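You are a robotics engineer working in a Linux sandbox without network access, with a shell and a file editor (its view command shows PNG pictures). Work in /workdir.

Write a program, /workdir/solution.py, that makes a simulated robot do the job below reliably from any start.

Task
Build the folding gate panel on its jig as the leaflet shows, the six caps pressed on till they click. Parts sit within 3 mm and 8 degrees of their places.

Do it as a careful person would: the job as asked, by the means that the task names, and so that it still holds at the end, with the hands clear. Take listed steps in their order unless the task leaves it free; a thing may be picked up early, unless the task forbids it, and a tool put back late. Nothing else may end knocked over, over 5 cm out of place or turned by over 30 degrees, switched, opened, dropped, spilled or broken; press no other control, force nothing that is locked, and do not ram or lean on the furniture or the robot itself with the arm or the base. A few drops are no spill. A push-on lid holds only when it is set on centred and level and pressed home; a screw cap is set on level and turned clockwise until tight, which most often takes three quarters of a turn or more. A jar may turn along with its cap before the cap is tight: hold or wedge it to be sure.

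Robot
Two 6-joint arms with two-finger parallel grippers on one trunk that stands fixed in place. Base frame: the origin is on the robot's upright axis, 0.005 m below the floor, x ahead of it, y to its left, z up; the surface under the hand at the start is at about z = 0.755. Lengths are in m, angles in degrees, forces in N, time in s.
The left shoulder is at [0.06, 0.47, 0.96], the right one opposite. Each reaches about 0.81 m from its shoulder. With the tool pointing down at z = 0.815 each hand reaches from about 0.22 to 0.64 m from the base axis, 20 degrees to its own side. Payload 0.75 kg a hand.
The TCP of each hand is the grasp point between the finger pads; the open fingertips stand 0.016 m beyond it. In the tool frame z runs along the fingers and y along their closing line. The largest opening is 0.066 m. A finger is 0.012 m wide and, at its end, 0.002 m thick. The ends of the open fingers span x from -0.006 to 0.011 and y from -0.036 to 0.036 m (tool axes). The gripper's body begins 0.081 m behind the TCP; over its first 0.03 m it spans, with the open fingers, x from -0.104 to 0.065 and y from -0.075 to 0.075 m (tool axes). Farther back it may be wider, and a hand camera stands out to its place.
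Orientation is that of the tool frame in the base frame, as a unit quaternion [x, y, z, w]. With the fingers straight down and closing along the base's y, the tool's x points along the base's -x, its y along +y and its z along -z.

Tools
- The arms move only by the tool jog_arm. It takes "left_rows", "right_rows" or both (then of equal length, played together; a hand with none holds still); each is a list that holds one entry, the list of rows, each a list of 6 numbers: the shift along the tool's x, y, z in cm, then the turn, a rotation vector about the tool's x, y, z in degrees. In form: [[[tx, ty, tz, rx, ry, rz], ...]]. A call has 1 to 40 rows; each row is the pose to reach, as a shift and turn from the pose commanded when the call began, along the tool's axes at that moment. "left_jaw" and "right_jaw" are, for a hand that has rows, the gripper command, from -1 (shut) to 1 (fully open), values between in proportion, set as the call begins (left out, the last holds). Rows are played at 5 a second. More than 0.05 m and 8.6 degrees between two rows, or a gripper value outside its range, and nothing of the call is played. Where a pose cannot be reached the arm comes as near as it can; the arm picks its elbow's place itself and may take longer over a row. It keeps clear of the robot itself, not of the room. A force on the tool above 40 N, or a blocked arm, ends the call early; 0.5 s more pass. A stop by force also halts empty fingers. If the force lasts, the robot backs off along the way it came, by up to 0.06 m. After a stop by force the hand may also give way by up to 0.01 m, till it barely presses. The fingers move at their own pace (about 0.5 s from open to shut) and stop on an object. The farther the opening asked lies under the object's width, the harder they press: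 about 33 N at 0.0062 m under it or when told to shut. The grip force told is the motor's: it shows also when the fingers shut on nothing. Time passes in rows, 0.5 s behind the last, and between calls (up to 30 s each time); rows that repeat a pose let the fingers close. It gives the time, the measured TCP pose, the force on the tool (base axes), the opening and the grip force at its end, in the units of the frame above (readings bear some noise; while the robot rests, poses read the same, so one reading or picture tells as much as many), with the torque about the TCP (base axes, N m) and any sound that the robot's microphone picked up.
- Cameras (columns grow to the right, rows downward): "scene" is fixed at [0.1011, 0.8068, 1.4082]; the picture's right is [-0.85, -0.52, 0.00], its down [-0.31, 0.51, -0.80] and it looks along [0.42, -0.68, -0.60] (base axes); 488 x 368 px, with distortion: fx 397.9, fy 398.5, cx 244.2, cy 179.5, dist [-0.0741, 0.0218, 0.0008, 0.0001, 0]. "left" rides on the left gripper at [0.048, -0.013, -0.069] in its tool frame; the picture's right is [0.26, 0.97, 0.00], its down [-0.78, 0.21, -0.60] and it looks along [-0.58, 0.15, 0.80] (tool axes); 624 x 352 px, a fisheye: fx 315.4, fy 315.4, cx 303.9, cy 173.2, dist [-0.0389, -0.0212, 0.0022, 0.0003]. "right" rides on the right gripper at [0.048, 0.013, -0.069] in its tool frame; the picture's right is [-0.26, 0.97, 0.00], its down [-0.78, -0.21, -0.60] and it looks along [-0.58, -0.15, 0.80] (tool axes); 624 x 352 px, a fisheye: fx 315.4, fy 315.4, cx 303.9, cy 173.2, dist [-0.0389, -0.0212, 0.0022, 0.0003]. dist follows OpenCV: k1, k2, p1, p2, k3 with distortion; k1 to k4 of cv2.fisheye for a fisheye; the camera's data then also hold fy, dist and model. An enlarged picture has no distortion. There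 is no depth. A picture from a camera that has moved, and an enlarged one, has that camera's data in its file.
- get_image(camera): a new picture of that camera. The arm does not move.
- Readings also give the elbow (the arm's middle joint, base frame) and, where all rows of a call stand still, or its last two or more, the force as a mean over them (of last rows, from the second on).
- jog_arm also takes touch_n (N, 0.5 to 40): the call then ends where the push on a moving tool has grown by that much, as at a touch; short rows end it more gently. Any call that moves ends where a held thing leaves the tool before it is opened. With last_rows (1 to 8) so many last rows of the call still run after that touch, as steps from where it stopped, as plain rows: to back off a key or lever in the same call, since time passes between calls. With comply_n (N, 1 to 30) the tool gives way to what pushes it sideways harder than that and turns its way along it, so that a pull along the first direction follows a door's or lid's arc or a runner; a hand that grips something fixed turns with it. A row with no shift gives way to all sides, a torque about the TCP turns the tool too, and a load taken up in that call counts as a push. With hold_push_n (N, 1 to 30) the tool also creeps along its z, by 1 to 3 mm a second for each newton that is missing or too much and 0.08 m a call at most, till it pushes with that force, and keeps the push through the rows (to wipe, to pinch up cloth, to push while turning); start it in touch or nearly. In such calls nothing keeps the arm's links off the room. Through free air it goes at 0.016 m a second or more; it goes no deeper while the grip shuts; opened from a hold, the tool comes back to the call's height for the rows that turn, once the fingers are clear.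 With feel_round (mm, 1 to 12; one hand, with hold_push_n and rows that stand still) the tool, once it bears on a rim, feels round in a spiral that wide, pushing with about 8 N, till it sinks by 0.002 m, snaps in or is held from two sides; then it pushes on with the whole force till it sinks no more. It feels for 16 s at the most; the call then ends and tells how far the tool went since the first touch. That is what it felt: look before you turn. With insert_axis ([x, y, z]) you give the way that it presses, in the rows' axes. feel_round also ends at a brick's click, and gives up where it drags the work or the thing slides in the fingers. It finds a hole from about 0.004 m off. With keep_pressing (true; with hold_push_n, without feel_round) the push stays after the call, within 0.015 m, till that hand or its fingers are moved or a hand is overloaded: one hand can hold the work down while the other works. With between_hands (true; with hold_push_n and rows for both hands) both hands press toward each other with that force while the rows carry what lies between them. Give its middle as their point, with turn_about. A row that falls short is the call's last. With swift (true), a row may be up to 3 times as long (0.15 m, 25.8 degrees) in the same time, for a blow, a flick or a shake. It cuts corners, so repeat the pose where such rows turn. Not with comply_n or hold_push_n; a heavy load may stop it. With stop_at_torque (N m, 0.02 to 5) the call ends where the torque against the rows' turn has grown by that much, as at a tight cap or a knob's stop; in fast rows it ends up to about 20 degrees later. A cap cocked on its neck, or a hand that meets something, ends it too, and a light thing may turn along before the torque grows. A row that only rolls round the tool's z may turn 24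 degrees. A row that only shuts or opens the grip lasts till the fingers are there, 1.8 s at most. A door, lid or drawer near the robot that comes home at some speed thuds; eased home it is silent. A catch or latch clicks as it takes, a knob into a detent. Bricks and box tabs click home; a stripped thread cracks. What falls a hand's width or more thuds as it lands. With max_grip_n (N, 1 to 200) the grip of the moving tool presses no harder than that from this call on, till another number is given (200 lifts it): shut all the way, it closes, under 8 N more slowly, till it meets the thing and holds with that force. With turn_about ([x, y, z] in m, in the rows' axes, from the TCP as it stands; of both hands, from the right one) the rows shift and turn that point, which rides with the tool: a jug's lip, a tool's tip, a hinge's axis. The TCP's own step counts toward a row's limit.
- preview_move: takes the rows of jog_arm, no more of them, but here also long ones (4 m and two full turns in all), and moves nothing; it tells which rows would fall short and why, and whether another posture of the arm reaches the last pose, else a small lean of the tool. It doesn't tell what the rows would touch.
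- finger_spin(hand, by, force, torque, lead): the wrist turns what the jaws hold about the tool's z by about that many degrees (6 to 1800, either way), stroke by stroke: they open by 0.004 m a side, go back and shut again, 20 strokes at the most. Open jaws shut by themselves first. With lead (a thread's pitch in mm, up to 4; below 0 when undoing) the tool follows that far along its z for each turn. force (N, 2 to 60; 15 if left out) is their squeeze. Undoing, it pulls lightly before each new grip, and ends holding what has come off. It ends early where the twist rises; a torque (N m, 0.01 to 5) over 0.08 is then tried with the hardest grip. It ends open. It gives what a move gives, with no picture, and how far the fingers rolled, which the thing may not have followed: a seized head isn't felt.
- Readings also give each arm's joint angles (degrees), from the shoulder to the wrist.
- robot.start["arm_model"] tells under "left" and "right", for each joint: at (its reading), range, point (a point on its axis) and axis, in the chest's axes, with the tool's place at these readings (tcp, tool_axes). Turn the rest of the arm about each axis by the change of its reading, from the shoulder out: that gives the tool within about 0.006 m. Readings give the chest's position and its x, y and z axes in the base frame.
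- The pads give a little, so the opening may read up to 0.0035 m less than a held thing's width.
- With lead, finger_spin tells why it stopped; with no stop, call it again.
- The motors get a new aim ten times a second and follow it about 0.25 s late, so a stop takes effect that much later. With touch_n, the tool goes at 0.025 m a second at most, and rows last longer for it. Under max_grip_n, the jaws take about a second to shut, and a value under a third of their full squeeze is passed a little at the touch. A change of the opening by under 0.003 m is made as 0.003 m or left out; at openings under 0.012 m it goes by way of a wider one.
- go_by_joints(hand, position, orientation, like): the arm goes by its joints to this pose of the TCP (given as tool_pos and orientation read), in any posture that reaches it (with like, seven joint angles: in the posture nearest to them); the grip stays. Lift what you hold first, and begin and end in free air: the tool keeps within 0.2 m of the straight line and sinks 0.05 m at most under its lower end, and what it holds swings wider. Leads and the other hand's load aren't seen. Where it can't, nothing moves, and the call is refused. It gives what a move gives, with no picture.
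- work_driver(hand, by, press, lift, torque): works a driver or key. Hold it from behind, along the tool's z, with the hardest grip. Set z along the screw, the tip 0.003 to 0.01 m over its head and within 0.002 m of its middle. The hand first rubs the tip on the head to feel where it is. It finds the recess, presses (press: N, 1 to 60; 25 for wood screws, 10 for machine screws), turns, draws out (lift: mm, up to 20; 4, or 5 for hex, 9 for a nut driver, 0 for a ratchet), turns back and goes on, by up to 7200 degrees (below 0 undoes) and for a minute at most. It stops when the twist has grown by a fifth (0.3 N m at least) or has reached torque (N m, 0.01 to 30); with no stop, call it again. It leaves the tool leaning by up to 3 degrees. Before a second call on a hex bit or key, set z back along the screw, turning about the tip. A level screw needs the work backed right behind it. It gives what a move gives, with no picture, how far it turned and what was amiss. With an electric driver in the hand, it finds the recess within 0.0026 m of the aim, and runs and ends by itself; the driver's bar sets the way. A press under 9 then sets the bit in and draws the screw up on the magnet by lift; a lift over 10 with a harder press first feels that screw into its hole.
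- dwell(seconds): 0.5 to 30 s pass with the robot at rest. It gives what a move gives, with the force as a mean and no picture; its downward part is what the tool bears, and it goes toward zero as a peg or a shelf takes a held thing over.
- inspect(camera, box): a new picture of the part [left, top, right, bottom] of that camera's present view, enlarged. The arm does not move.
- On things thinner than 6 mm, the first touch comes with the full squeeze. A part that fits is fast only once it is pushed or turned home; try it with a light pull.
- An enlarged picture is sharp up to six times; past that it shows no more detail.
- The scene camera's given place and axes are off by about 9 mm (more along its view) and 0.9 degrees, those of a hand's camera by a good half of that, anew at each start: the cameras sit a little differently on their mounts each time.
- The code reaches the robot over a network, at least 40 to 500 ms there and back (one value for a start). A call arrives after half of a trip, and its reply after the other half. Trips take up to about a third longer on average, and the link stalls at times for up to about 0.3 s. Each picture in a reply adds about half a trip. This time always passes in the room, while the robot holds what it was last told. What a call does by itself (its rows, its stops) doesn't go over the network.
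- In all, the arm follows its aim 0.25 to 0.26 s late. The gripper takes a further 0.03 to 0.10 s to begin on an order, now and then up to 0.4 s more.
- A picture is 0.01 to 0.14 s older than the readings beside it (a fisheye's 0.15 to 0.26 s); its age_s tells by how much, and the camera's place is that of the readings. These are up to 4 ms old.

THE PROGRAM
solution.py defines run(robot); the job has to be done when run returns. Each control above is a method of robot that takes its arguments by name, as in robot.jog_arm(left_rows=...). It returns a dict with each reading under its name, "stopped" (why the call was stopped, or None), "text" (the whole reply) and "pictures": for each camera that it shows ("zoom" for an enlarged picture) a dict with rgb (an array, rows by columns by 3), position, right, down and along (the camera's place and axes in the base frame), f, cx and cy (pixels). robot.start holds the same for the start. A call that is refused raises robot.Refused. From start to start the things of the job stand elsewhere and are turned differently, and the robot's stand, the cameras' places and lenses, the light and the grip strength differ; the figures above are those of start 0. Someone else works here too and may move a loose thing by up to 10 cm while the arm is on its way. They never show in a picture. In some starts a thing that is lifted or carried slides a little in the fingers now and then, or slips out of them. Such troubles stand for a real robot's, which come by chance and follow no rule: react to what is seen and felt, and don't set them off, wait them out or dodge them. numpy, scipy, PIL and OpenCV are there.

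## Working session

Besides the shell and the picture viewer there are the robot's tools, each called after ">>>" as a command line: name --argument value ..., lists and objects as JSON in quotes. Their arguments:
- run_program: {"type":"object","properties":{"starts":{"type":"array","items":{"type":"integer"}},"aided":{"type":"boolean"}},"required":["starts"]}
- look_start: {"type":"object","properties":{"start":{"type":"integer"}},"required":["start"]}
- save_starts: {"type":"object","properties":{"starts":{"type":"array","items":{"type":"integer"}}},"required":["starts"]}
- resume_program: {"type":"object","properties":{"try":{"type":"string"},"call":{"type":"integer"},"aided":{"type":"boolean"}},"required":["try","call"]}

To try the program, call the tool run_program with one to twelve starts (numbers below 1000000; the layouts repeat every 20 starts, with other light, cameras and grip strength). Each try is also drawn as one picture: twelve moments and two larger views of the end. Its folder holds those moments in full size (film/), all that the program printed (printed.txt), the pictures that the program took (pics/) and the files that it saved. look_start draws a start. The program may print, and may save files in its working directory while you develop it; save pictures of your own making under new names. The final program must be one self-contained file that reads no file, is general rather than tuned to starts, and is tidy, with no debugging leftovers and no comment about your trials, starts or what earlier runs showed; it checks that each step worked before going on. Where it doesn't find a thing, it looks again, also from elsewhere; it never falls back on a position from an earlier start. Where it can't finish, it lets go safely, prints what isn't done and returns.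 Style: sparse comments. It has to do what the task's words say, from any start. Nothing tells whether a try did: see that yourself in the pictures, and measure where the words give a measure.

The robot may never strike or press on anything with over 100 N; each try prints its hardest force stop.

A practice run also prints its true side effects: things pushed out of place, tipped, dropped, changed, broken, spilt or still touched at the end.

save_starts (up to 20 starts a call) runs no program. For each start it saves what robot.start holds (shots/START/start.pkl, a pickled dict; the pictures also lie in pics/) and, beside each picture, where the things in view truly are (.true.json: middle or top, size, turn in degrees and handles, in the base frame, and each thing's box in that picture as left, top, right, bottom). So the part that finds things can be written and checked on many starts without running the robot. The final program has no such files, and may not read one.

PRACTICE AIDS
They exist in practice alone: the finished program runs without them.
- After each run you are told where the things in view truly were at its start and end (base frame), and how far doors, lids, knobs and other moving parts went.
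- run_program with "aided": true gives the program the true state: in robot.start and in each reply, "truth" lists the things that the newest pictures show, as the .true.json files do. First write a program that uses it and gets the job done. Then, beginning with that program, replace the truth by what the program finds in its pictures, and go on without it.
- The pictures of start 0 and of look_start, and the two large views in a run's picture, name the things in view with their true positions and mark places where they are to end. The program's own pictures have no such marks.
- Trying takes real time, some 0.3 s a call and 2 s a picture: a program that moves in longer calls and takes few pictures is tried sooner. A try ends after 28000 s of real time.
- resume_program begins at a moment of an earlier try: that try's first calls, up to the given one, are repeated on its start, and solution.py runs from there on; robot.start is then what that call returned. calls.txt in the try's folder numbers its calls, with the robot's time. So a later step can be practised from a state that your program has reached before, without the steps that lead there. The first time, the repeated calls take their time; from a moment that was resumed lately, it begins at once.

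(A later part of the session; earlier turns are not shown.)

>>> run_program --starts '[19]' --aided true

```text
start 19: the program ran to its end; ended at 2 s after 7 calls; force stops 0; side effects: none; picture: runs/002_start19/film.png
truly, at the start (base frame, m): gate jig middle [0.453, 0.021, 0.754], turned -85.0 degrees; gate post middle [0.414, 0.303, 0.77], turned -74.0 degrees; gate post middle [0.401, 0.349, 0.77], turned -74.0 degrees; gate post middle [0.388, 0.396, 0.77], turned -74.0 degrees; riveted slat middle [0.454, -0.229, 0.77], turned -85.0 degrees; plain slat middle [0.451, -0.188, 0.767], turned -85.0 degrees; riveted slat middle [0.461, -0.31, 0.77], turned -85.0 degrees; plain slat middle [0.458, -0.27, 0.767], turned -85.0 degrees; brass spacer middle [0.343, 0.221, 0.766], turned -74.0 degrees; brass spacer middle [0.401, 0.237, 0.766], turned -74.0 degrees; brass spacer middle [0.459, 0.254, 0.766], turned -74.0 degrees; brass spacer middle [0.516, 0.27, 0.766], turned -74.0 degrees; press cap middle [0.518, -0.37, 0.762], turned -85.0 degrees; press cap middle [0.323, -0.323, 0.751], turned 24.0 degrees; press cap middle [0.445, -0.368, 0.762], turned 5.0 degrees; press cap middle [0.487, -0.364, 0.762], turned 5.0 degrees
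truly, at the end (base frame, m): gate jig middle [0.453, 0.021, 0.754], turned -85.0 degrees; gate post middle [0.414, 0.303, 0.77], turned -74.0 degrees; gate post middle [0.401, 0.349, 0.77], turned -74.0 degrees; gate post middle [0.388, 0.396, 0.77], turned -74.0 degrees; riveted slat middle [0.454, -0.229, 0.77], turned -85.0 degrees; plain slat middle [0.451, -0.188, 0.767], turned -85.0 degrees; riveted slat middle [0.461, -0.31, 0.77], turned -85.0 degrees; plain slat middle [0.458, -0.27, 0.767], turned -85.0 degrees; brass spacer middle [0.343, 0.221, 0.766], turned -74.0 degrees; brass spacer middle [0.401, 0.237, 0.766], turned -74.0 degrees; brass spacer middle [0.459, 0.254, 0.766], turned -74.0 degrees; brass spacer middle [0.516, 0.27, 0.766], turned -74.0 degrees; press cap middle [0.518, -0.37, 0.762], turned -85.0 degrees; press cap middle [0.323, -0.323, 0.751], turned 24.0 degrees; press cap middle [0.445, -0.368, 0.762], turned 5.0 degrees; press cap middle [0.487, -0.364, 0.762], turned 5.0 degrees
5489,  0.    ]), 'down': array([-0.2013,  0.3066, -0.9303]), 'along': array([ 0.5107, -0.7776, -0.3668]), 'f': 1194.1, 'cx': 442.9, 'cy': -108.1, 'age_s': 0.044} (372, 488, 3) 2.82 times; it has an f, cx and cy of its own
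[{'name': 'gate jig', 'centre': [0.453, 0.021, 0.754], 'size': [0.3, 0.25, 0.021], 'yaw': -85.0, 'tilt': 0, 'foot_top_z': [0.744, 0.765]}, {'name': 'gate post', 'centre': [0.414, 0.303, 0.77], 'size': [0.016, 0.22, 0.031], 'yaw': -74.0, 'tilt': 0, 'foot_top_z': [0.755, 0.786]}, {'name': 'gate post', 'centre': [0.401, 0.349, 0.77], 'size': [0.016, 0.22, 0.031], 'yaw': -74.0, 'tilt': 0, 'foot_top_z': [0.755, 0.786]}, {'name': 'gate post', 'centre': [0.388, 0.396, 0.77], 'size': [0.016, 0.22, 0.031], 'yaw': -74.0, 'tilt': 0, 'foot_top_z': [0.755, 0.786]}, {'name': 'riveted slat', 'centre': [0.454, -0.229, 0.77], 'size': [0.016, 0.226, 0.01], 'yaw': -85.0, 'tilt': 0, 'foot_top_z': [0.765, 0.775]}, {'name': 'plain slat', 'centre': [0.451, -0.188, 0.767], 'size': [0.016, 0.226, 0.004], 'yaw': -85.0, 'tilt': 0, 'foot_top_z': [0.765, 0.769]}, {'name': 'riveted slat', 'centre': [0.461, -0.31, 0.77], 'size': [0.016, 0.226, 0.01], 'yaw': -85.0, 'tilt': 0, 'foot_top_z': [0.765, 0.775]}, {'name': 'plain slat', 'centre': [0.458, -0.27, 0.767], 'size': [0.016, 0.226, 0.004], 'yaw': -85.0, 'tilt': 0, 'foot_top_z': [0.765, 0.769]}, {'name': 'brass spacer', 'centre': [0.343, 0.221, 0.766], 'size': [0.016, 0.016, 0.004], 'yaw': -74.0, 'tilt': 0, 'foot_top_z': [0.764, 0.768]}, {'name': 'brass spacer', 'centre': [0.401, 0.237, 0.766], 'size': [0.016, 0.016, 0.004], 'yaw': -74.0, 'tilt': 0, 'foot_top_z': [0.764, 0.768]}, {'name': 'brass spacer', 'centre': [0.459, 0.254, 0.766], 'size': [0.016, 0.016, 0.004], 'yaw': -74.0, 'tilt': 0, 'foot_top_z': [0.764, 0.768]}, {'name': 'brass spacer', 'centre': [0.516, 0.27, 0.766], 'size': [0.016, 0.016, 0.004], 'yaw': -74.0, 'tilt': 0, 'foot_top_z': [0.764, 0.768]}, {'name': 'press cap', 'centre': [0.518, -0.37, 0.762], 'size': [0.016, 0.015, 0.014], 'yaw':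 -85.0, 'tilt': 0, 'foot_top_z': [0.755, 0.769]}, {'name': 'press cap', 'centre': [0.323, -0.323, 0.751], 'size': [0.016, 0.015, 0.014], 'yaw': 24.0, 'tilt': 0, 'foot_top_z': [0.744, 0.758]}, {'name': 'press cap', 'centre': [0.445, -0.368, 0.762], 'size': [0.016, 0.015, 0.014], 'yaw': 5.0, 'tilt': 0, 'foot_top_z': [0.755, 0.769]}, {'name': 'press cap', 'centre': [0.487, -0.364, 0.762], 'size': [0.016, 0.015, 0.014], 'yaw': 5.0, 'tilt': 0, 'foot_top_z': [0.755, 0.769]}]
```

```bash
cd /workdir/runs/002_start19; ls -R . | head -50; cat calls.txt; python3 -c "
from PIL import Image
W=Image.new('RGB',(1500,1200))
for i,n in enumerate('abcd'):
    im=Image.open(f'leaf_{n}.png'); im=im.resize((int(im.width*1.5),int(im.height*1.5)),Image.LANCZOS)
    W.paste(im,(750*(i%2),600*(i//2)))
W.save('/tmp/l.png')
"
```

```text
.:
calls.txt
film
film.png
jig.png
leaf.png
leaf_a.png
leaf_b.png
leaf_c.png
leaf_d.png
pics
printed.txt
solution.py
tray.png

./film:
00_0s.png
01_0s.png
02_0s.png
03_0s.png
04_0s.png
05_0s.png
06_2s.png
07_2s.png
08_2s.png
09_2s.png
10_2s.png
11_2s.png

./pics:
000_left.json
000_left.png
000_right.json
000_right.png
000_scene.json
000_scene.png
001_zoom.json
001_zoom.png
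002_zoom.json
002_zoom.png
003_zoom.json
003_zoom.png
004_zoom.json
004_zoom.png
005_zoom.json
005_zoom.png
006_zoom.json
006_zoom.png
007_zoom.json
007_zoom.png
1 0.1 s inspect
2 0.5 s inspect
3 0.9 s inspect
4 1.2 s inspect
5 1.6 s inspect
6 1.9 s inspect
7 2.3 s inspect
```

View /tmp/l.png

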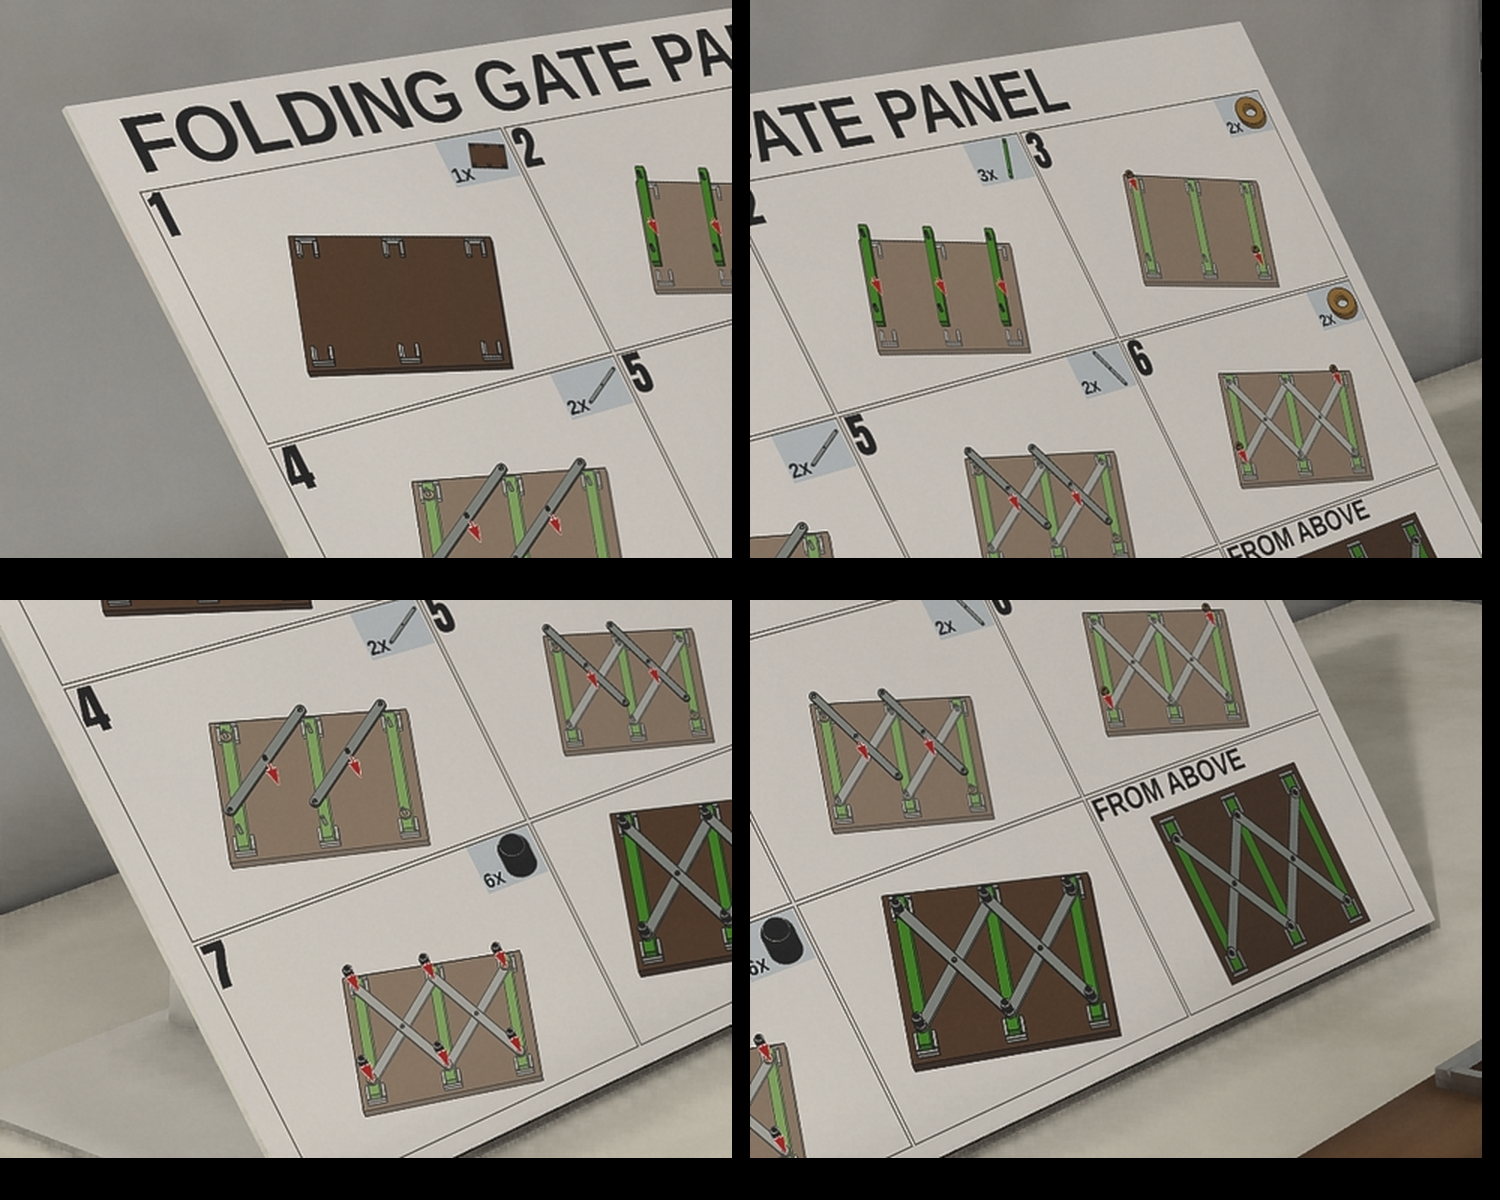

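```bash
cd /workdir/runs/002_start19; python3 -c "
from PIL import Image
W=Image.new('RGB',(1960,750))
for i,n in enumerate(['jig','tray']):
    im=Image.open(f'{n}.png'); im=im.resize((int(im.width*2),int(im.height*2)),Image.LANCZOS)
    W.paste(im,(980*(i%2),600*(i//2)))
W.save('/tmp/l.png')
"; head -c 2500 printed.txt
```

```text
leaf {'position': array([-0.0196,  0.7619,  1.1578]), 'right': array([-0.8359, -0.5489,  0.    ]), 'down': array([-0.2013,  0.3066, -0.9303]), 'along': array([ 0.5107, -0.7776, -0.3668]), 'f': 809.4, 'cx': 490.6, 'cy': 215.1, 'age_s': 0.025} (372, 488, 3) 1.91 times; it has an f, cx and cy of its own
leaf_a {'position': array([-0.0196,  0.7619,  1.1578]), 'right': array([-0.8359, -0.5489,  0.    ]), 'down': array([-0.2013,  0.3066, -0.9303]), 'along': array([ 0.5107, -0.7776, -0.3668]), 'f': 1784.6, 'cx': 1057.8, 'cy': 432.3, 'age_s': 0.02} (372, 488, 3) 4.21 times; it has an f, cx and cy of its own
leaf_b {'position': array([-0.0196,  0.7619,  1.1578]), 'right': array([-0.8359, -0.5489,  0.    ]), 'down': array([-0.2013,  0.3066, -0.9303]), 'along': array([ 0.5107, -0.7776, -0.3668]), 'f': 1819.9, 'cx': 719.1, 'cy': 477.6, 'age_s': 0.014} (372, 488, 3) 4.30 times; it has an f, cx and cy of its own
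leaf_c {'position': array([-0.0196,  0.7619,  1.1578]), 'right': array([-0.8359, -0.5489,  0.    ]), 'down': array([-0.2013,  0.3066, -0.9303]), 'along': array([ 0.5107, -0.7776, -0.3668]), 'f': 1817.7, 'cx': 937.1, 'cy': 195.2, 'age_s': 0.018} (372, 488, 3) 4.29 times; it has an f, cx and cy of its own
leaf_d {'position': array([-0.0196,  0.7619,  1.1578]), 'right': array([-0.8359, -0.5489,  0.    ]), 'down': array([-0.2013,  0.3066, -0.9303]), 'along': array([ 0.5107, -0.7776, -0.3668]), 'f': 1957.2, 'cx': 659.1, 'cy': 254.0, 'age_s': 0.022} (372, 488, 3) 4.62 times; it has an f, cx and cy of its own
jig {'position': array([-0.0196,  0.7619,  1.1578]), 'right': array([-0.8359, -0.5489,  0.    ]), 'down': array([-0.2013,  0.3066, -0.9303]), 'along': array([ 0.5107, -0.7776, -0.3668]), 'f': 1209.4, 'cx': 241.6, 'cy': 98.7, 'age_s': 0.039} (372, 488, 3) 2.86 times; it has an f, cx and cy of its own
tray {'position': array([-0.0196,  0.7619,  1.1578]), 'right': array([-0.8359, -0.5489,  0.    ]), 'down': array([-0.2013,  0.3066, -0.9303]), 'along': array([ 0.5107, -0.7776, -0.3668]), 'f': 1194.1, 'cx': 442.9, 'cy': -108.1, 'age_s': 0.044} (372, 488, 3) 2.82 times; it has an f, cx and cy of its own
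[{'name': 'gate jig', 'centre': [0.453, 0.021, 0.754], 'size': [0.3, 0.25, 0.021], 'yaw': -85.0, 'tilt': 0, 'foot_top_z': [0.744, 0.765]}, {'name': 'gate post', 'centre': [0.414, 0.303, 0.77], 'size': [0.016, 0.22, 0.031], 'yaw': -74.0, 'tilt': 0, 'foot_top_z': [0.755, 0.786]}, {'name': 'gate post', 'centre': [0.401, 0.349, 0.77], 'size': [0.016, 0.22, 0.031], 'yaw': -74
```

View /tmp/l.png

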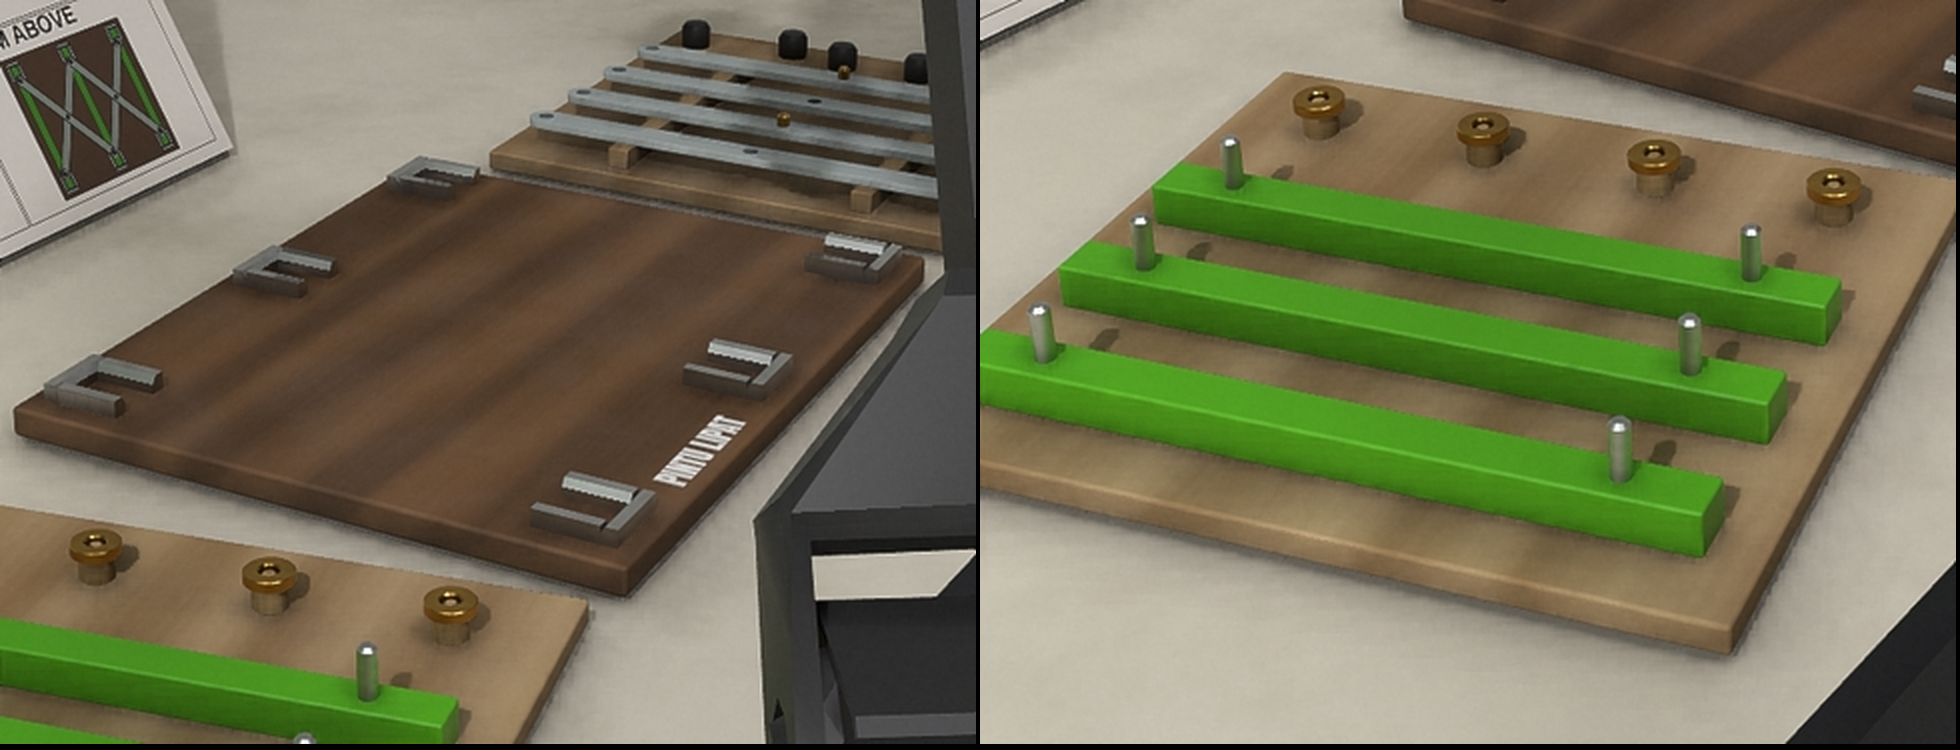

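View /workdir/runs/002_start19/film.png

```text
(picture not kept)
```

```bash
mkdir -p /workdir/dev; cd /workdir; cat > dev/kin0.py <<'E'
import numpy as np, pickle, time
from scipy.spatial.transform import Rotation as Rot
def rv(v): return Rot.from_rotvec(v).as_matrix()
def lg(R): return Rot.from_matrix(R).as_rotvec()
def TT(R,p):
    T=np.eye(4);T[:3,:3]=R;T[:3,3]=p;return T
def tool_R(az,tilt):
    """az: direction of tool x (camera side), tilt>0: fingers lean toward az"""
    a,t=np.radians(az),np.radians(tilt)
    h=np.array([np.cos(a),np.sin(a),0]);up=np.array([0,0,1.])
    z=h*np.sin(t)-up*np.cos(t); x=h*np.cos(t)+up*np.sin(t)
    return np.c_[x,np.cross(z,x),z]
class Log:
    def __init__(s,robot):
        s.r=robot;s.log=[];s.last=robot.start;s.Refused=robot.Refused;s.start=robot.start
        s.log.append(('start',{},robot.start,0,None))
    def call(s,name,tag=None,**k):
        t=time.time()
        try: r=getattr(s.r,name)(**k)
        except s.Refused as e:
            print('refused',name,e); return None
        s.log.append((name,k,r,time.time()-t,tag))
        if 'left_tool_pos' in r: s.last=r
        return r
    def pose(s,h):
        return TT(Rot.from_quat(s.last[h+'_orientation']).as_matrix(),s.last[h+'_tool_pos'])
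    def go(s,h,T,like=None,tag=None):
        k={} if like is None else {'like':list(like)}
        return s.call('go_by_joints',tag=tag,hand=h,position=T[:3,3].tolist(),orientation=Rot.from_matrix(T[:3,:3]).as_quat().tolist(),**k)
    def rows(s,A,B,hold=0,step=0.03,astep=6):
        D=np.linalg.inv(A)@B; t=D[:3,3]; r=np.degrees(lg(D[:3,:3]))
        n=int(max(1,np.ceil(np.linalg.norm(t)/step),np.ceil(np.linalg.norm(r)/astep)))
        R=[(np.r_[t*100,r]*(i+1)/n).tolist() for i in range(n)]
        return [R+[R[-1]]*hold]
    def save(s,fn='log.pkl'):
        pickle.dump([(a,b,dict(c),d,e) for a,b,c,d,e in s.log],open(fn,'wb'))
E
cat > solution.py <<'E'
import sys,os; sys.path.insert(0,'/workdir/dev')
print(os.getcwd(), os.listdir('.'), os.path.exists('/workdir/dev'), os.cpu_count())
E
cat dev/kin0.py >> solution.py; cat >> solution.py <<'E'
def run(robot):
    L=Log(robot)
    h='left'
    A=TT(tool_R(-20,25),[0.45,0.12,0.90])
    r=L.go(h,A); print(r['text'], list(r), L.log[-1][3])
    r=L.call('preview_move',left_rows=[[[0,0,1,0,0,0],[0,0,40,0,0,0]]]); print(r)
    r=L.call('get_image',camera=h); print(r['text'],list(r), L.log[-1][3])
    r=L.call('jog_arm',left_rows=[[[0,0,0,0,0,0]]]); print(r['text'],list(r),list(r['pictures']), L.log[-1][3])
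    def show(C):
        P=L.pose(h)
        print('t %.1f cmd'%L.last['time_s'],np.round((C[:3,3]-A0[:3,3])*1000,1),'meas',np.round((P[:3,3]-A0[:3,3])*1000,1),np.round(np.degrees(lg(P[:3,:3]@C[:3,:3].T)),2),L.last[h+'_joint angles'],L.last[h+'_wrist_force'],'%.2f'%L.log[-1][3])
    A0=A.copy()
    show(A)
    L.call('dwell',seconds=2); show(A)
    L.call('dwell',seconds=5); show(A)
    for ax in range(3):
        for d in [1]*6+[-1]*10+[1]*4:
            B=A.copy();B[ax,3]+=d*0.001
            L.call('jog_arm',left_rows=L.rows(A,B)); A=B; show(A)
    L.save()
E
```

```text
(no output)
```

>>> run_program --starts '[19]' --aided true

```text
start 19: the program ran to its end; ended at 68 s after 66 calls; force stops 0; side effects: none; picture: runs/003_start19/film.png
truly, at the start (base frame, m): gate jig middle [0.453, 0.021, 0.754], turned -85.0 degrees; gate post middle [0.414, 0.303, 0.77], turned -74.0 degrees; gate post middle [0.401, 0.349, 0.77], turned -74.0 degrees; gate post middle [0.388, 0.396, 0.77], turned -74.0 degrees; riveted slat middle [0.454, -0.229, 0.77], turned -85.0 degrees; plain slat middle [0.451, -0.188, 0.767], turned -85.0 degrees; riveted slat middle [0.461, -0.31, 0.77], turned -85.0 degrees; plain slat middle [0.458, -0.27, 0.767], turned -85.0 degrees; brass spacer middle [0.343, 0.221, 0.766], turned -74.0 degrees; brass spacer middle [0.401, 0.237, 0.766], turned -74.0 degrees; brass spacer middle [0.459, 0.254, 0.766], turned -74.0 degrees; brass spacer middle [0.516, 0.27, 0.766], turned -74.0 degrees; press cap middle [0.518, -0.37, 0.762], turned -85.0 degrees; press cap middle [0.323, -0.323, 0.751], turned 24.0 degrees; press cap middle [0.445, -0.368, 0.762], turned 5.0 degrees; press cap middle [0.487, -0.364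, 0.762], turned 5.0 degrees
truly, at the end (base frame, m): gate jig middle [0.453, 0.021, 0.754], turned -85.0 degrees; gate post middle [0.414, 0.303, 0.77], turned -74.0 degrees; gate post middle [0.401, 0.349, 0.77], turned -74.0 degrees; gate post middle [0.388, 0.396, 0.77], turned -74.0 degrees; riveted slat middle [0.454, -0.229, 0.77], turned -85.0 degrees; plain slat middle [0.451, -0.188, 0.767], turned -85.0 degrees; riveted slat middle [0.461, -0.31, 0.77], turned -85.0 degrees; plain slat middle [0.458, -0.27, 0.767], turned -85.0 degrees; brass spacer middle [0.343, 0.221, 0.766], turned -74.0 degrees; brass spacer middle [0.401, 0.237, 0.766], turned -74.0 degrees; brass spacer middle [0.459, 0.254, 0.766], turned -74.0 degrees; brass spacer middle [0.516, 0.27, 0.766], turned -74.0 degrees; press cap middle [0.518, -0.37, 0.762], turned -85.0 degrees; press cap middle [0.323, -0.323, 0.751], turned 24.0 degrees; press cap middle [0.445, -0.368, 0.762], turned 5.0 degrees; press cap middle [0.487, -0.364, 0.762], turned 5.0 degrees
.1, 0.0, 91.7, -15.9, 43.1, -144.4] [3.9, -3.7, -1.8] 0.55
t 52.4 cmd [0. 0. 3.] meas [ -3.1   0.8 -11.9] [ 1.23  1.11 -0.06] [46.2, 25.1, 0.0, 91.7, -15.9, 43.1, -144.4] [2.1, -3.8, -3.5] 0.65
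t 53.3 cmd [0. 0. 4.] meas [ -3.4   1.1 -12. ] [ 1.23  1.11 -0.06] [46.2, 25.1, 0.0, 91.7, -15.8, 43.2, -144.5] [2.8, -3.7, -4.1] 0.55
t 54.2 cmd [0. 0. 5.] meas [ -3.7   1.3 -11.9] [ 1.28  1.22 -0.18] [46.2, 25.1, 0.0, 91.7, -15.8, 43.3, -144.5] [4.4, -5.4, -4.4] 0.53
t 55.2 cmd [0. 0. 6.] meas [ -3.9   1.6 -12.1] [ 1.38  1.31 -0.05] [46.2, 25.1, 0.0, 91.7, -15.8, 43.4, -144.6] [4.6, -5.0, -4.7] 0.56
t 56.1 cmd [0. 0. 5.] meas [ -3.9   1.6 -12.1] [ 1.38  1.31 -0.05] [46.2, 25.1, 0.0, 91.7, -15.8, 43.4, -144.6] [3.9, -3.1, -3.5] 0.53
t 57.0 cmd [0. 0. 4.] meas [ -3.9   1.6 -12.1] [ 1.38  1.31 -0.05] [46.2, 25.1, 0.0, 91.7, -15.8, 43.4, -144.6] [3.7, -4.5, -2.7] 0.54
t 57.9 cmd [0. 0. 3.] meas [ -3.9   1.6 -12.1] [ 1.38  1.31 -0.05] [46.2, 25.1, 0.0, 91.7, -15.8, 43.4, -144.6] [4.7, -5.6, -1.9] 0.65
t 58.8 cmd [0. 0. 2.] meas [ -3.6   1.3 -11.9] [ 1.28  1.22 -0.18] [46.2, 25.1, 0.0, 91.7, -15.8, 43.3, -144.6] [5.3, -5.9, -1.0] 0.52
t 59.7 cmd [0. 0. 1.] meas [ -2.8   1.4 -11.9] [ 1.23  1.11 -0.06] [46.1, 25.1, 0.0, 91.7, -15.8, 43.1, -144.5] [6.5, -7.0, -0.7] 0.55
t 60.6 cmd [0. 0. 0.] meas [ -2.6   1.2 -11.8] [ 1.1   1.02 -0.08] [46.1, 25.1, 0.0, 91.7, -15.8, 43.0, -144.5] [4.6, -5.7, 0.7] 0.57
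t 61.5 cmd [ 0.  0. -1.] meas [ -2.4   0.9 -11.7] [ 1.1  1.  -0.1] [46.1, 25.1, 0.0, 91.7, -15.8, 42.9, -144.5] [4.3, -5.2, 0.8] 0.58
t 62.4 cmd [ 0.  0. -2.] meas [ -2.3   0.6 -11.5] [ 0.97  0.91 -0.12] [46.1, 25.1, 0.0, 91.7, -15.8, 42.8, -144.5] [4.8, -4.4, 1.6] 0.53
t 63.4 cmd [ 0.  0. -3.] meas [ -2.4   0.8 -12.3] [ 0.97  0.91 -0.12] [46.1, 25.1, 0.0, 91.9, -15.9, 42.6, -144.5] [5.4, -5.5, 0.6] 0.65
t 64.3 cmd [ 0.  0. -4.] meas [ -2.2   0.7 -12.2] [ 0.93  0.8  -0.01] [46.1, 25.1, 0.0, 91.9, -15.9, 42.6, -144.4] [2.8, -2.7, 2.5] 0.54
t 65.2 cmd [ 0.  0. -3.] meas [ -2.2   0.7 -12.2] [ 0.93  0.8  -0.01] [46.1, 25.1, 0.0, 91.9, -15.9, 42.6, -144.4] [2.6, -3.5, 2.0] 0.49
t 66.1 cmd [ 0.  0. -2.] meas [ -2.3   0.8 -12.3] [ 0.93  0.8  -0.01] [46.1, 25.1, 0.0, 91.9, -15.9, 42.6, -144.4] [4.2, -5.4, 1.3] 0.51
t 67.0 cmd [ 0.  0. -1.] meas [ -2.3   0.8 -12.3] [ 0.93  0.8  -0.01] [46.1, 25.1, 0.0, 91.9, -15.9, 42.6, -144.4] [4.5, -6.0, -0.4] 0.49
t 67.9 cmd [0. 0. 0.] meas [ -2.4   0.8 -12.3] [ 0.93  0.8  -0.01] [46.1, 25.1, 0.0, 91.9, -15.9, 42.6, -144.4] [4.7, -4.8, -0.4] 0.52
```

```bash
cd /workdir/runs/003_start19; head -n 108 printed.txt | cut -c1-700 | grep -v "^right_\|^chest"; ls pics | head -8
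```

```text
/workdir/runs/003_start19 ['.link', 'solution.py', 'printed.txt', 'pics'] True 2
time_s: 3.4
left_tool_pos: [0.4465, 0.1212, 0.8827]
left_orientation: [0.965, -0.169, 0.198, 0.029]
left_wrist_force: [9.7, -11.1, -2.9]
left_ft_torque: [0.17, 0.24, 0.15]
left_gripper_width: 0.066
left_grip_force: 0.2
left_joint angles: [46.1, 25.7, 0.0, 91.7, -15.7, 42.9, -144.2]
left_elbow: [0.1869, 0.338, 1.2049]
{'stopped': None, 'text': 'left hand would fall short: row 2 (row 2: joint 2 at its end (1 is at the shoulder); short by 0.133 m and 0.0 degrees; no clear posture reaches the last pose from here)', 'left hand would fall short': 'row 2 (row 2: joint 2 at its end (1 is at the shoulder); short by 0.133 m and 0.0 degrees; no clear posture reaches the last pose from here)', 'truth': [{'name': 'gate jig', 'centre': [0.453, 0.021, 0.754], 'size': [0.3, 0.25, 0.021], 'yaw': -85.0, 'tilt': 0, 'foot_top_z': [0.744, 0.765]}, {'name': 'gate post', 'centre': [0.414, 0.303, 0.77], 'size': [0.016, 0.22, 0.031], 'yaw': -74.0, 'tilt': 0, 'foot_top_z': [0.755, 0.786]}, {'name': 'gate post', 'centre': [0.401, 
taken ['stopped', 'text', 'taken', 'truth', 'pictures'] 0.7232394218444824
time_s: 4.8
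left_tool_pos: [0.4465, 0.1213, 0.8827]
left_orientation: [0.965, -0.169, 0.198, 0.029]
left_wrist_force: [9.7, -11.2, -3.3]
left_mean force: [10.18, -11.0, -2.99]
left_ft_torque: [0.19, 0.24, 0.15]
left_gripper_width: 0.066
left_grip_force: 0.0
left_joint angles: [46.1, 25.7, 0.0, 91.8, -15.7, 42.9, -144.2]
left_elbow: [0.1869, 0.338, 1.2049]
left joints allow a turn about the tool's z of: [30.0, -320.0]
t 4.8 cmd [0. 0. 0.] meas [ -3.5   1.3 -17.3] [1.24 1.59 0.27] [46.1, 25.7, 0.0, 91.8, -15.7, 42.9, -144.2] [9.7, -11.2, -3.3] 0.58
t 7.5 cmd [0. 0. 0.] meas [ -3.5   1.3 -17.3] [1.24 1.59 0.27] [46.1, 25.7, 0.0, 91.8, -15.7, 42.9, -144.2] [9.5, -10.2, -2.4] 1.53
t 13.2 cmd [0. 0. 0.] meas [ -3.5   1.3 -17.3] [1.24 1.59 0.27] [46.1, 25.7, 0.0, 91.8, -15.7, 42.9, -144.2] [10.3, -10.4, -2.6] 3.06
t 14.0 cmd [1. 0. 0.] meas [ -3.1   1.4 -17.2] [1.25 1.48 0.17] [46.1, 25.7, 0.0, 91.8, -15.7, 42.9, -144.3] [6.8, -8.6, -2.6] 0.65
t 14.9 cmd [2. 0. 0.] meas [ -2.7   1.9 -17. ] [1.25 1.48 0.17] [46.0, 25.7, 0.0, 91.8, -15.7, 42.9, -144.4] [4.5, -5.5, -2.9] 0.52
t 15.9 cmd [3. 0. 0.] meas [ -1.6   2.9 -17.2] [1.38 1.45 0.08] [45.8, 25.7, 0.0, 91.8, -15.7, 42.9, -144.7] [1.3, -1.9, -3.2] 0.53
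t 16.8 cmd [4. 0. 0.] meas [ -1.6   2.9 -17.2] [ 1.54  1.4  -0.14] [45.8, 25.7, 0.0, 91.8, -15.7, 42.9, -144.8] [-1.9, 1.7, -3.8] 0.50
t 17.7 cmd [5. 0. 0.] meas [  0.3   2.5 -15. ] [ 1.28  1.22 -0.18] [45.7, 25.7, 0.0, 91.4, -15.7, 42.9, -145.0] [-4.4, 4.0, -3.6] 0.52
t 18.6 cmd [6. 0. 0.] meas [  1.2   2.3 -14.2] [ 1.17  1.24 -0.2 ] [45.7, 25.7, 0.0, 91.2, -15.6, 43.0, -145.1] [-5.7, 4.9, -3.4] 0.51
t 19.5 cmd [5. 0. 0.] meas [  1.2   2.3 -14.2] [ 1.17  1.24 -0.2 ] [45.7, 25.7, 0.0, 91.2, -15.6, 43.0, -145.1] [-2.8, 1.4, -3.4] 0.67
t 20.4 cmd [4. 0. 0.] meas [  1.2   2.3 -14.2] [ 1.17  1.24 -0.2 ] [45.7, 25.7, 0.0, 91.2, -15.6, 43.0, -145.1] [2.4, -2.2, -2.3] 0.54
t 21.3 cmd [3. 0. 0.] meas [  1.2   2.3 -14.2] [ 1.17  1.24 -0.2 ] [45.7, 25.7, 0.0, 91.2, -15.6, 43.0, -145.1] [2.0, -3.1, -2.6] 0.55
t 22.2 cmd [2. 0. 0.] meas [  1.2   2.3 -14.3] [1.21 1.12 0.05] [45.7, 25.7, 0.0, 91.2, -15.6, 43.0, -144.9] [7.8, -7.9, -1.5] 0.56
t 23.1 cmd [1. 0. 0.] meas [  0.2   3.4 -15.9] [1.34 1.35 0.19] [45.7, 25.7, 0.0, 91.5, -15.7, 43.0, -144.7] [8.9, -9.1, -2.1] 0.57
t 24.0 cmd [0. 0. 0.] meas [ -1.6   3.8 -17.3] [1.47 1.44 0.21] [45.8, 25.7, 0.0, 91.8, -15.8, 43.0, -144.5] [10.1, -10.5, -2.5] 0.57
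t 24.9 cmd [-1.  0.  0.] meas [ -1.7   3.8 -17.4] [1.47 1.44 0.21] [45.8, 25.7, 0.0, 91.8, -15.8, 43.0, -144.5] [10.5, -9.7, -2.0] 0.64
t 25.8 cmd [-2.  0.  0.] meas [ -3.5   4.  -17.2] [1.44 1.44 0.32] [45.9, 25.4, 0.0, 92.2, -15.9, 42.9, -144.2] [10.6, -10.0, -2.8] 0.48
t 26.7 cmd [-3.  0.  0.] meas [ -4.8   3.7 -18.1] [1.47 1.44 0.21] [46.1, 25.4, 0.0, 92.4, -16.0, 42.8, -144.0] [9.5, -9.5, -2.5] 0.48
t 27.7 cmd [-4.  0.  0.] meas [ -5.    3.5 -17.5] [1.47 1.44 0.21] [46.1, 25.3, 0.0, 92.4, -16.0, 42.8, -144.0] [9.8, -8.8, -2.7] 0.49
t 28.6 cmd [-3.  0.  0.] meas [ -5.    3.4 -17.2] [1.47 1.44 0.21] [46.1, 25.2, 0.0, 92.4, -16.0, 42.8, -144.0] [10.4, -9.7, -3.2] 0.47
t 29.6 cmd [-2.  0.  0.] meas [ -5.    3.4 -17.2] [1.47 1.44 0.21] [46.1, 25.2, 0.0, 92.4, -16.0, 42.8, -144.0] [3.8, -4.7, -3.6] 0.60
t 30.5 cmd [-1.  0.  0.] meas [ -5.    3.4 -17.2] [1.47 1.44 0.21] [46.1, 25.2, 0.0, 92.4, -16.0, 42.8, -144.0] [4.0, -5.8, -3.1] 0.64
t 31.4 cmd [0. 0. 0.] meas [ -5.    3.4 -17.1] [1.63 1.41 0.02] [46.1, 25.2, 0.0, 92.4, -16.0, 42.8, -144.2] [-0.3, -1.0, -3.5] 0.52
t 32.3 cmd [0. 1. 0.] meas [ -4.6   3.8 -17.1] [ 1.62  1.39 -0.  ] [46.0, 25.2, 0.0, 92.5, -16.0, 42.8, -144.4] [3.3, -3.7, -2.4] 0.52
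t 33.2 cmd [0. 2. 0.] meas [ -4.6   3.9 -17.1] [ 1.62  1.39 -0.  ] [46.0, 25.2, 0.0, 92.5, -16.0, 42.8, -144.4] [2.3, -4.2, -2.7] 0.50
t 34.1 cmd [0. 3. 0.] meas [ -3.7   4.9 -17.1] [ 1.62  1.39 -0.  ] [45.9, 25.2, 0.0, 92.5, -16.0, 42.7, -144.5] [7.0, -7.2, -2.9] 0.55
t 35.0 cmd [0. 4. 0.] meas [ -2.8   5.7 -17.3] [ 1.49  1.29 -0.02] [45.8, 25.2, 0.0, 92.6, -15.9, 42.6, -144.6] [9.3, -10.9, -2.3] 0.59
t 36.0 cmd [0. 5. 0.] meas [ -2.8   5.7 -17.3] [ 1.49  1.29 -0.02] [45.7, 25.2, 0.0, 92.6, -15.9, 42.6, -144.6] [8.8, -10.3, -3.4] 0.69
t 36.9 cmd [0. 6. 0.] meas [ -2.6   7.8 -17.6] [ 1.49  1.29 -0.02] [45.5, 25.1, 0.0, 92.9, -15.9, 42.4, -144.8] [9.7, -10.4, -3.2] 0.57
t 37.8 cmd [0. 5. 0.] meas [ -2.6   7.8 -17.6] [ 1.49  1.29 -0.02] [45.5, 25.1, 0.0, 92.9, -15.9, 42.4, -144.8] [8.6, -8.5, -3.5] 0.56
t 38.8 cmd [0. 4. 0.] meas [ -2.6   7.8 -17.6] [ 1.49  1.29 -0.02] [45.5, 25.1, 0.0, 92.9, -15.9, 42.4, -144.8] [4.5, -3.9, -4.4] 0.57
t 39.7 cmd [0. 3. 0.] meas [ -2.6   7.8 -17.6] [ 1.49  1.29 -0.02] [45.5, 25.1, 0.0, 92.9, -15.9, 42.4, -144.8] [1.1, -0.8, -5.3] 0.57
t 40.6 cmd [0. 2. 0.] meas [ -3.    7.4 -17.4] [1.63 1.41 0.02] [45.6, 25.1, 0.0, 92.8, -15.9, 42.5, -144.7] [-0.9, 2.8, -5.7] 0.56
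t 41.5 cmd [0. 1. 0.] meas [ -3.    7.4 -17.4] [1.63 1.41 0.02] [45.6, 25.1, 0.0, 92.8, -15.9, 42.5, -144.7] [-1.4, 1.7, -4.8] 0.68
t 42.4 cmd [0. 0. 0.] meas [ -2.8   6.  -15.9] [1.49 1.41 0.09] [45.7, 25.1, 0.0, 92.5, -15.8, 42.7, -144.6] [-3.2, 3.5, -4.3] 0.54
t 43.4 cmd [ 0. -1.  0.] meas [ -3.    3.8 -14.6] [1.2  1.23 0.16] [45.9, 25.1, 0.0, 92.3, -15.8, 42.7, -144.4] [-3.2, 4.9, -3.1] 0.55
t 44.3 cmd [ 0. -2.  0.] meas [ -3.6   2.8 -14. ] [1.2  1.23 0.16] [46.0, 25.1, 0.0, 92.1, -15.8, 42.9, -144.3] [-4.1, 4.8, -2.2] 0.52
t 45.2 cmd [ 0. -3.  0.] meas [ -3.6   2.8 -13.9] [1.2  1.23 0.16] [46.0, 25.1, 0.0, 92.1, -15.8, 42.9, -144.3] [-4.3, 4.8, -3.7] 0.51
t 46.1 cmd [ 0. -4.  0.] meas [ -2.9   0.6 -11.8] [0.94 1.05 0.11] [46.2, 25.1, 0.0, 91.7, -15.8, 43.0, -144.2] [-4.8, 6.3, -2.2] 0.54
t 47.0 cmd [ 0. -3.  0.] meas [ -3.    0.8 -11.9] [1.07 1.14 0.13] [46.2, 25.1, 0.0, 91.7, -15.9, 43.1, -144.2] [-0.9, 1.3, -0.5] 0.62
t 47.9 cmd [ 0. -2.  0.] meas [ -3.    0.8 -11.9] [1.07 1.14 0.13] [46.2, 25.1, 0.0, 91.7, -15.9, 43.1, -144.2] [1.3, -3.1, -0.2] 0.50
t 48.8 cmd [ 0. -1.  0.] meas [ -3.    0.8 -11.8] [1.07 1.14 0.13] [46.2, 25.1, 0.0, 91.7, -15.9, 43.1, -144.2] [1.0, -1.7, -0.8] 0.50
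t 49.7 cmd [0. 0. 0.] meas [ -3.    0.7 -11.8] [1.07 1.14 0.13] [46.2, 25.1, 0.0, 91.7, -15.9, 43.1, -144.2] [4.6, -6.0, 0.3] 0.51
t 50.6 cmd [0. 0. 1.] meas [ -3.    0.7 -11.8] [1.1  1.14 0.02] [46.2, 25.1, 0.0, 91.7, -15.9, 43.1, -144.3] [3.5, -5.4, -0.8] 0.54
t 51.5 cmd [0. 0. 2.] meas [ -3.    0.7 -11.8] [1.1  1.14 0.02] [46.2, 25.1, 0.0, 91.7, -15.9, 43.1, -144.4] [3.9, -3.7, -1.8] 0.55
t 52.4 cmd [0. 0. 3.] meas [ -3.1   0.8 -11.9] [ 1.23  1.11 -0.06] [46.2, 25.1, 0.0, 91.7, -15.9, 43.1, -144.4] [2.1, -3.8, -3.5] 0.65
t 53.3 cmd [0. 0. 4.] meas [ -3.4   1.1 -12. ] [ 1.23  1.11 -0.06] [46.2, 25.1, 0.0, 91.7, -15.8, 43.2, -144.5] [2.8, -3.7, -4.1] 0.55
t 54.2 cmd [0. 0. 5.] meas [ -3.7   1.3 -11.9] [ 1.28  1.22 -0.18] [46.2, 25.1, 0.0, 91.7, -15.8, 43.3, -144.5] [4.4, -5.4, -4.4] 0.53
t 55.2 cmd [0. 0. 6.] meas [ -3.9   1.6 -12.1] [ 1.38  1.31 -0.05] [46.2, 25.1, 0.0, 91.7, -15.8, 43.4, -144.6] [4.6, -5.0, -4.7] 0.56
t 56.1 cmd [0. 0. 5.] meas [ -3.9   1.6 -12.1] [ 1.38  1.31 -0.05] [46.2, 25.1, 0.0, 91.7, -15.8, 43.4, -144.6] [3.9, -3.1, -3.5] 0.53
t 57.0 cmd [0. 0. 4.] meas [ -3.9   1.6 -12.1] [ 1.38  1.31 -0.05] [46.2, 25.1, 0.0, 91.7, -15.8, 43.4, -144.6] [3.7, -4.5, -2.7] 0.54
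t 57.9 cmd [0. 0. 3.] meas [ -3.9   1.6 -12.1] [ 1.38  1.31 -0.05] [46.2, 25.1, 0.0, 91.7, -15.8, 43.4, -144.6] [4.7, -5.6, -1.9] 0.65
t 58.8 cmd [0. 0. 2.] meas [ -3.6   1.3 -11.9] [ 1.28  1.22 -0.18] [46.2, 25.1, 0.0, 91.7, -15.8, 43.3, -144.6] [5.3, -5.9, -1.0] 0.52
t 59.7 cmd [0. 0. 1.] meas [ -2.8   1.4 -11.9] [ 1.23  1.11 -0.06] [46.1, 25.1, 0.0, 91.7, -15.8, 43.1, -144.5] [6.5, -7.0, -0.7] 0.55
t 60.6 cmd [0. 0. 0.] meas [ -2.6   1.2 -11.8] [ 1.1   1.02 -0.08] [46.1, 25.1, 0.0, 91.7, -15.8, 43.0, -144.5] [4.6, -5.7, 0.7] 0.57
t 61.5 cmd [ 0.  0. -1.] meas [ -2.4   0.9 -11.7] [ 1.1  1.  -0.1] [46.1, 25.1, 0.0, 91.7, -15.8, 42.9, -144.5] [4.3, -5.2, 0.8] 0.58
t 62.4 cmd [ 0.  0. -2.] meas [ -2.3   0.6 -11.5] [ 0.97  0.91 -0.12] [46.1, 25.1, 0.0, 91.7, -15.8, 42.8, -144.5] [4.8, -4.4, 1.6] 0.53
t 63.4 cmd [ 0.  0. -3.] meas [ -2.4   0.8 -12.3] [ 0.97  0.91 -0.12] [46.1, 25.1, 0.0, 91.9, -15.9, 42.6, -144.5] [5.4, -5.5, 0.6] 0.65
t 64.3 cmd [ 0.  0. -4.] meas [ -2.2   0.7 -12.2] [ 0.93  0.8  -0.01] [46.1, 25.1, 0.0, 91.9, -15.9, 42.6, -144.4] [2.8, -2.7, 2.5] 0.54
t 65.2 cmd [ 0.  0. -3.] meas [ -2.2   0.7 -12.2] [ 0.93  0.8  -0.01] [46.1, 25.1, 0.0, 91.9, -15.9, 42.6, -144.4] [2.6, -3.5, 2.0] 0.49
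t 66.1 cmd [ 0.  0. -2.] meas [ -2.3   0.8 -12.3] [ 0.93  0.8  -0.01] [46.1, 25.1, 0.0, 91.9, -15.9, 42.6, -144.4] [4.2, -5.4, 1.3] 0.51
t 67.0 cmd [ 0.  0. -1.] meas [ -2.3   0.8 -12.3] [ 0.93  0.8  -0.01] [46.1, 25.1, 0.0, 91.9, -15.9, 42.6, -144.4] [4.5, -6.0, -0.4] 0.49
t 67.9 cmd [0. 0. 0.] meas [ -2.4   0.8 -12.3] [ 0.93  0.8  -0.01] [46.1, 25.1, 0.0, 91.9, -15.9, 42.6, -144.4] [4.7, -4.8, -0.4] 0.52
000_left.json
000_left.png
000_right.json
000_right.png
000_scene.json
000_scene.png
003_left.json
003_left.png
```

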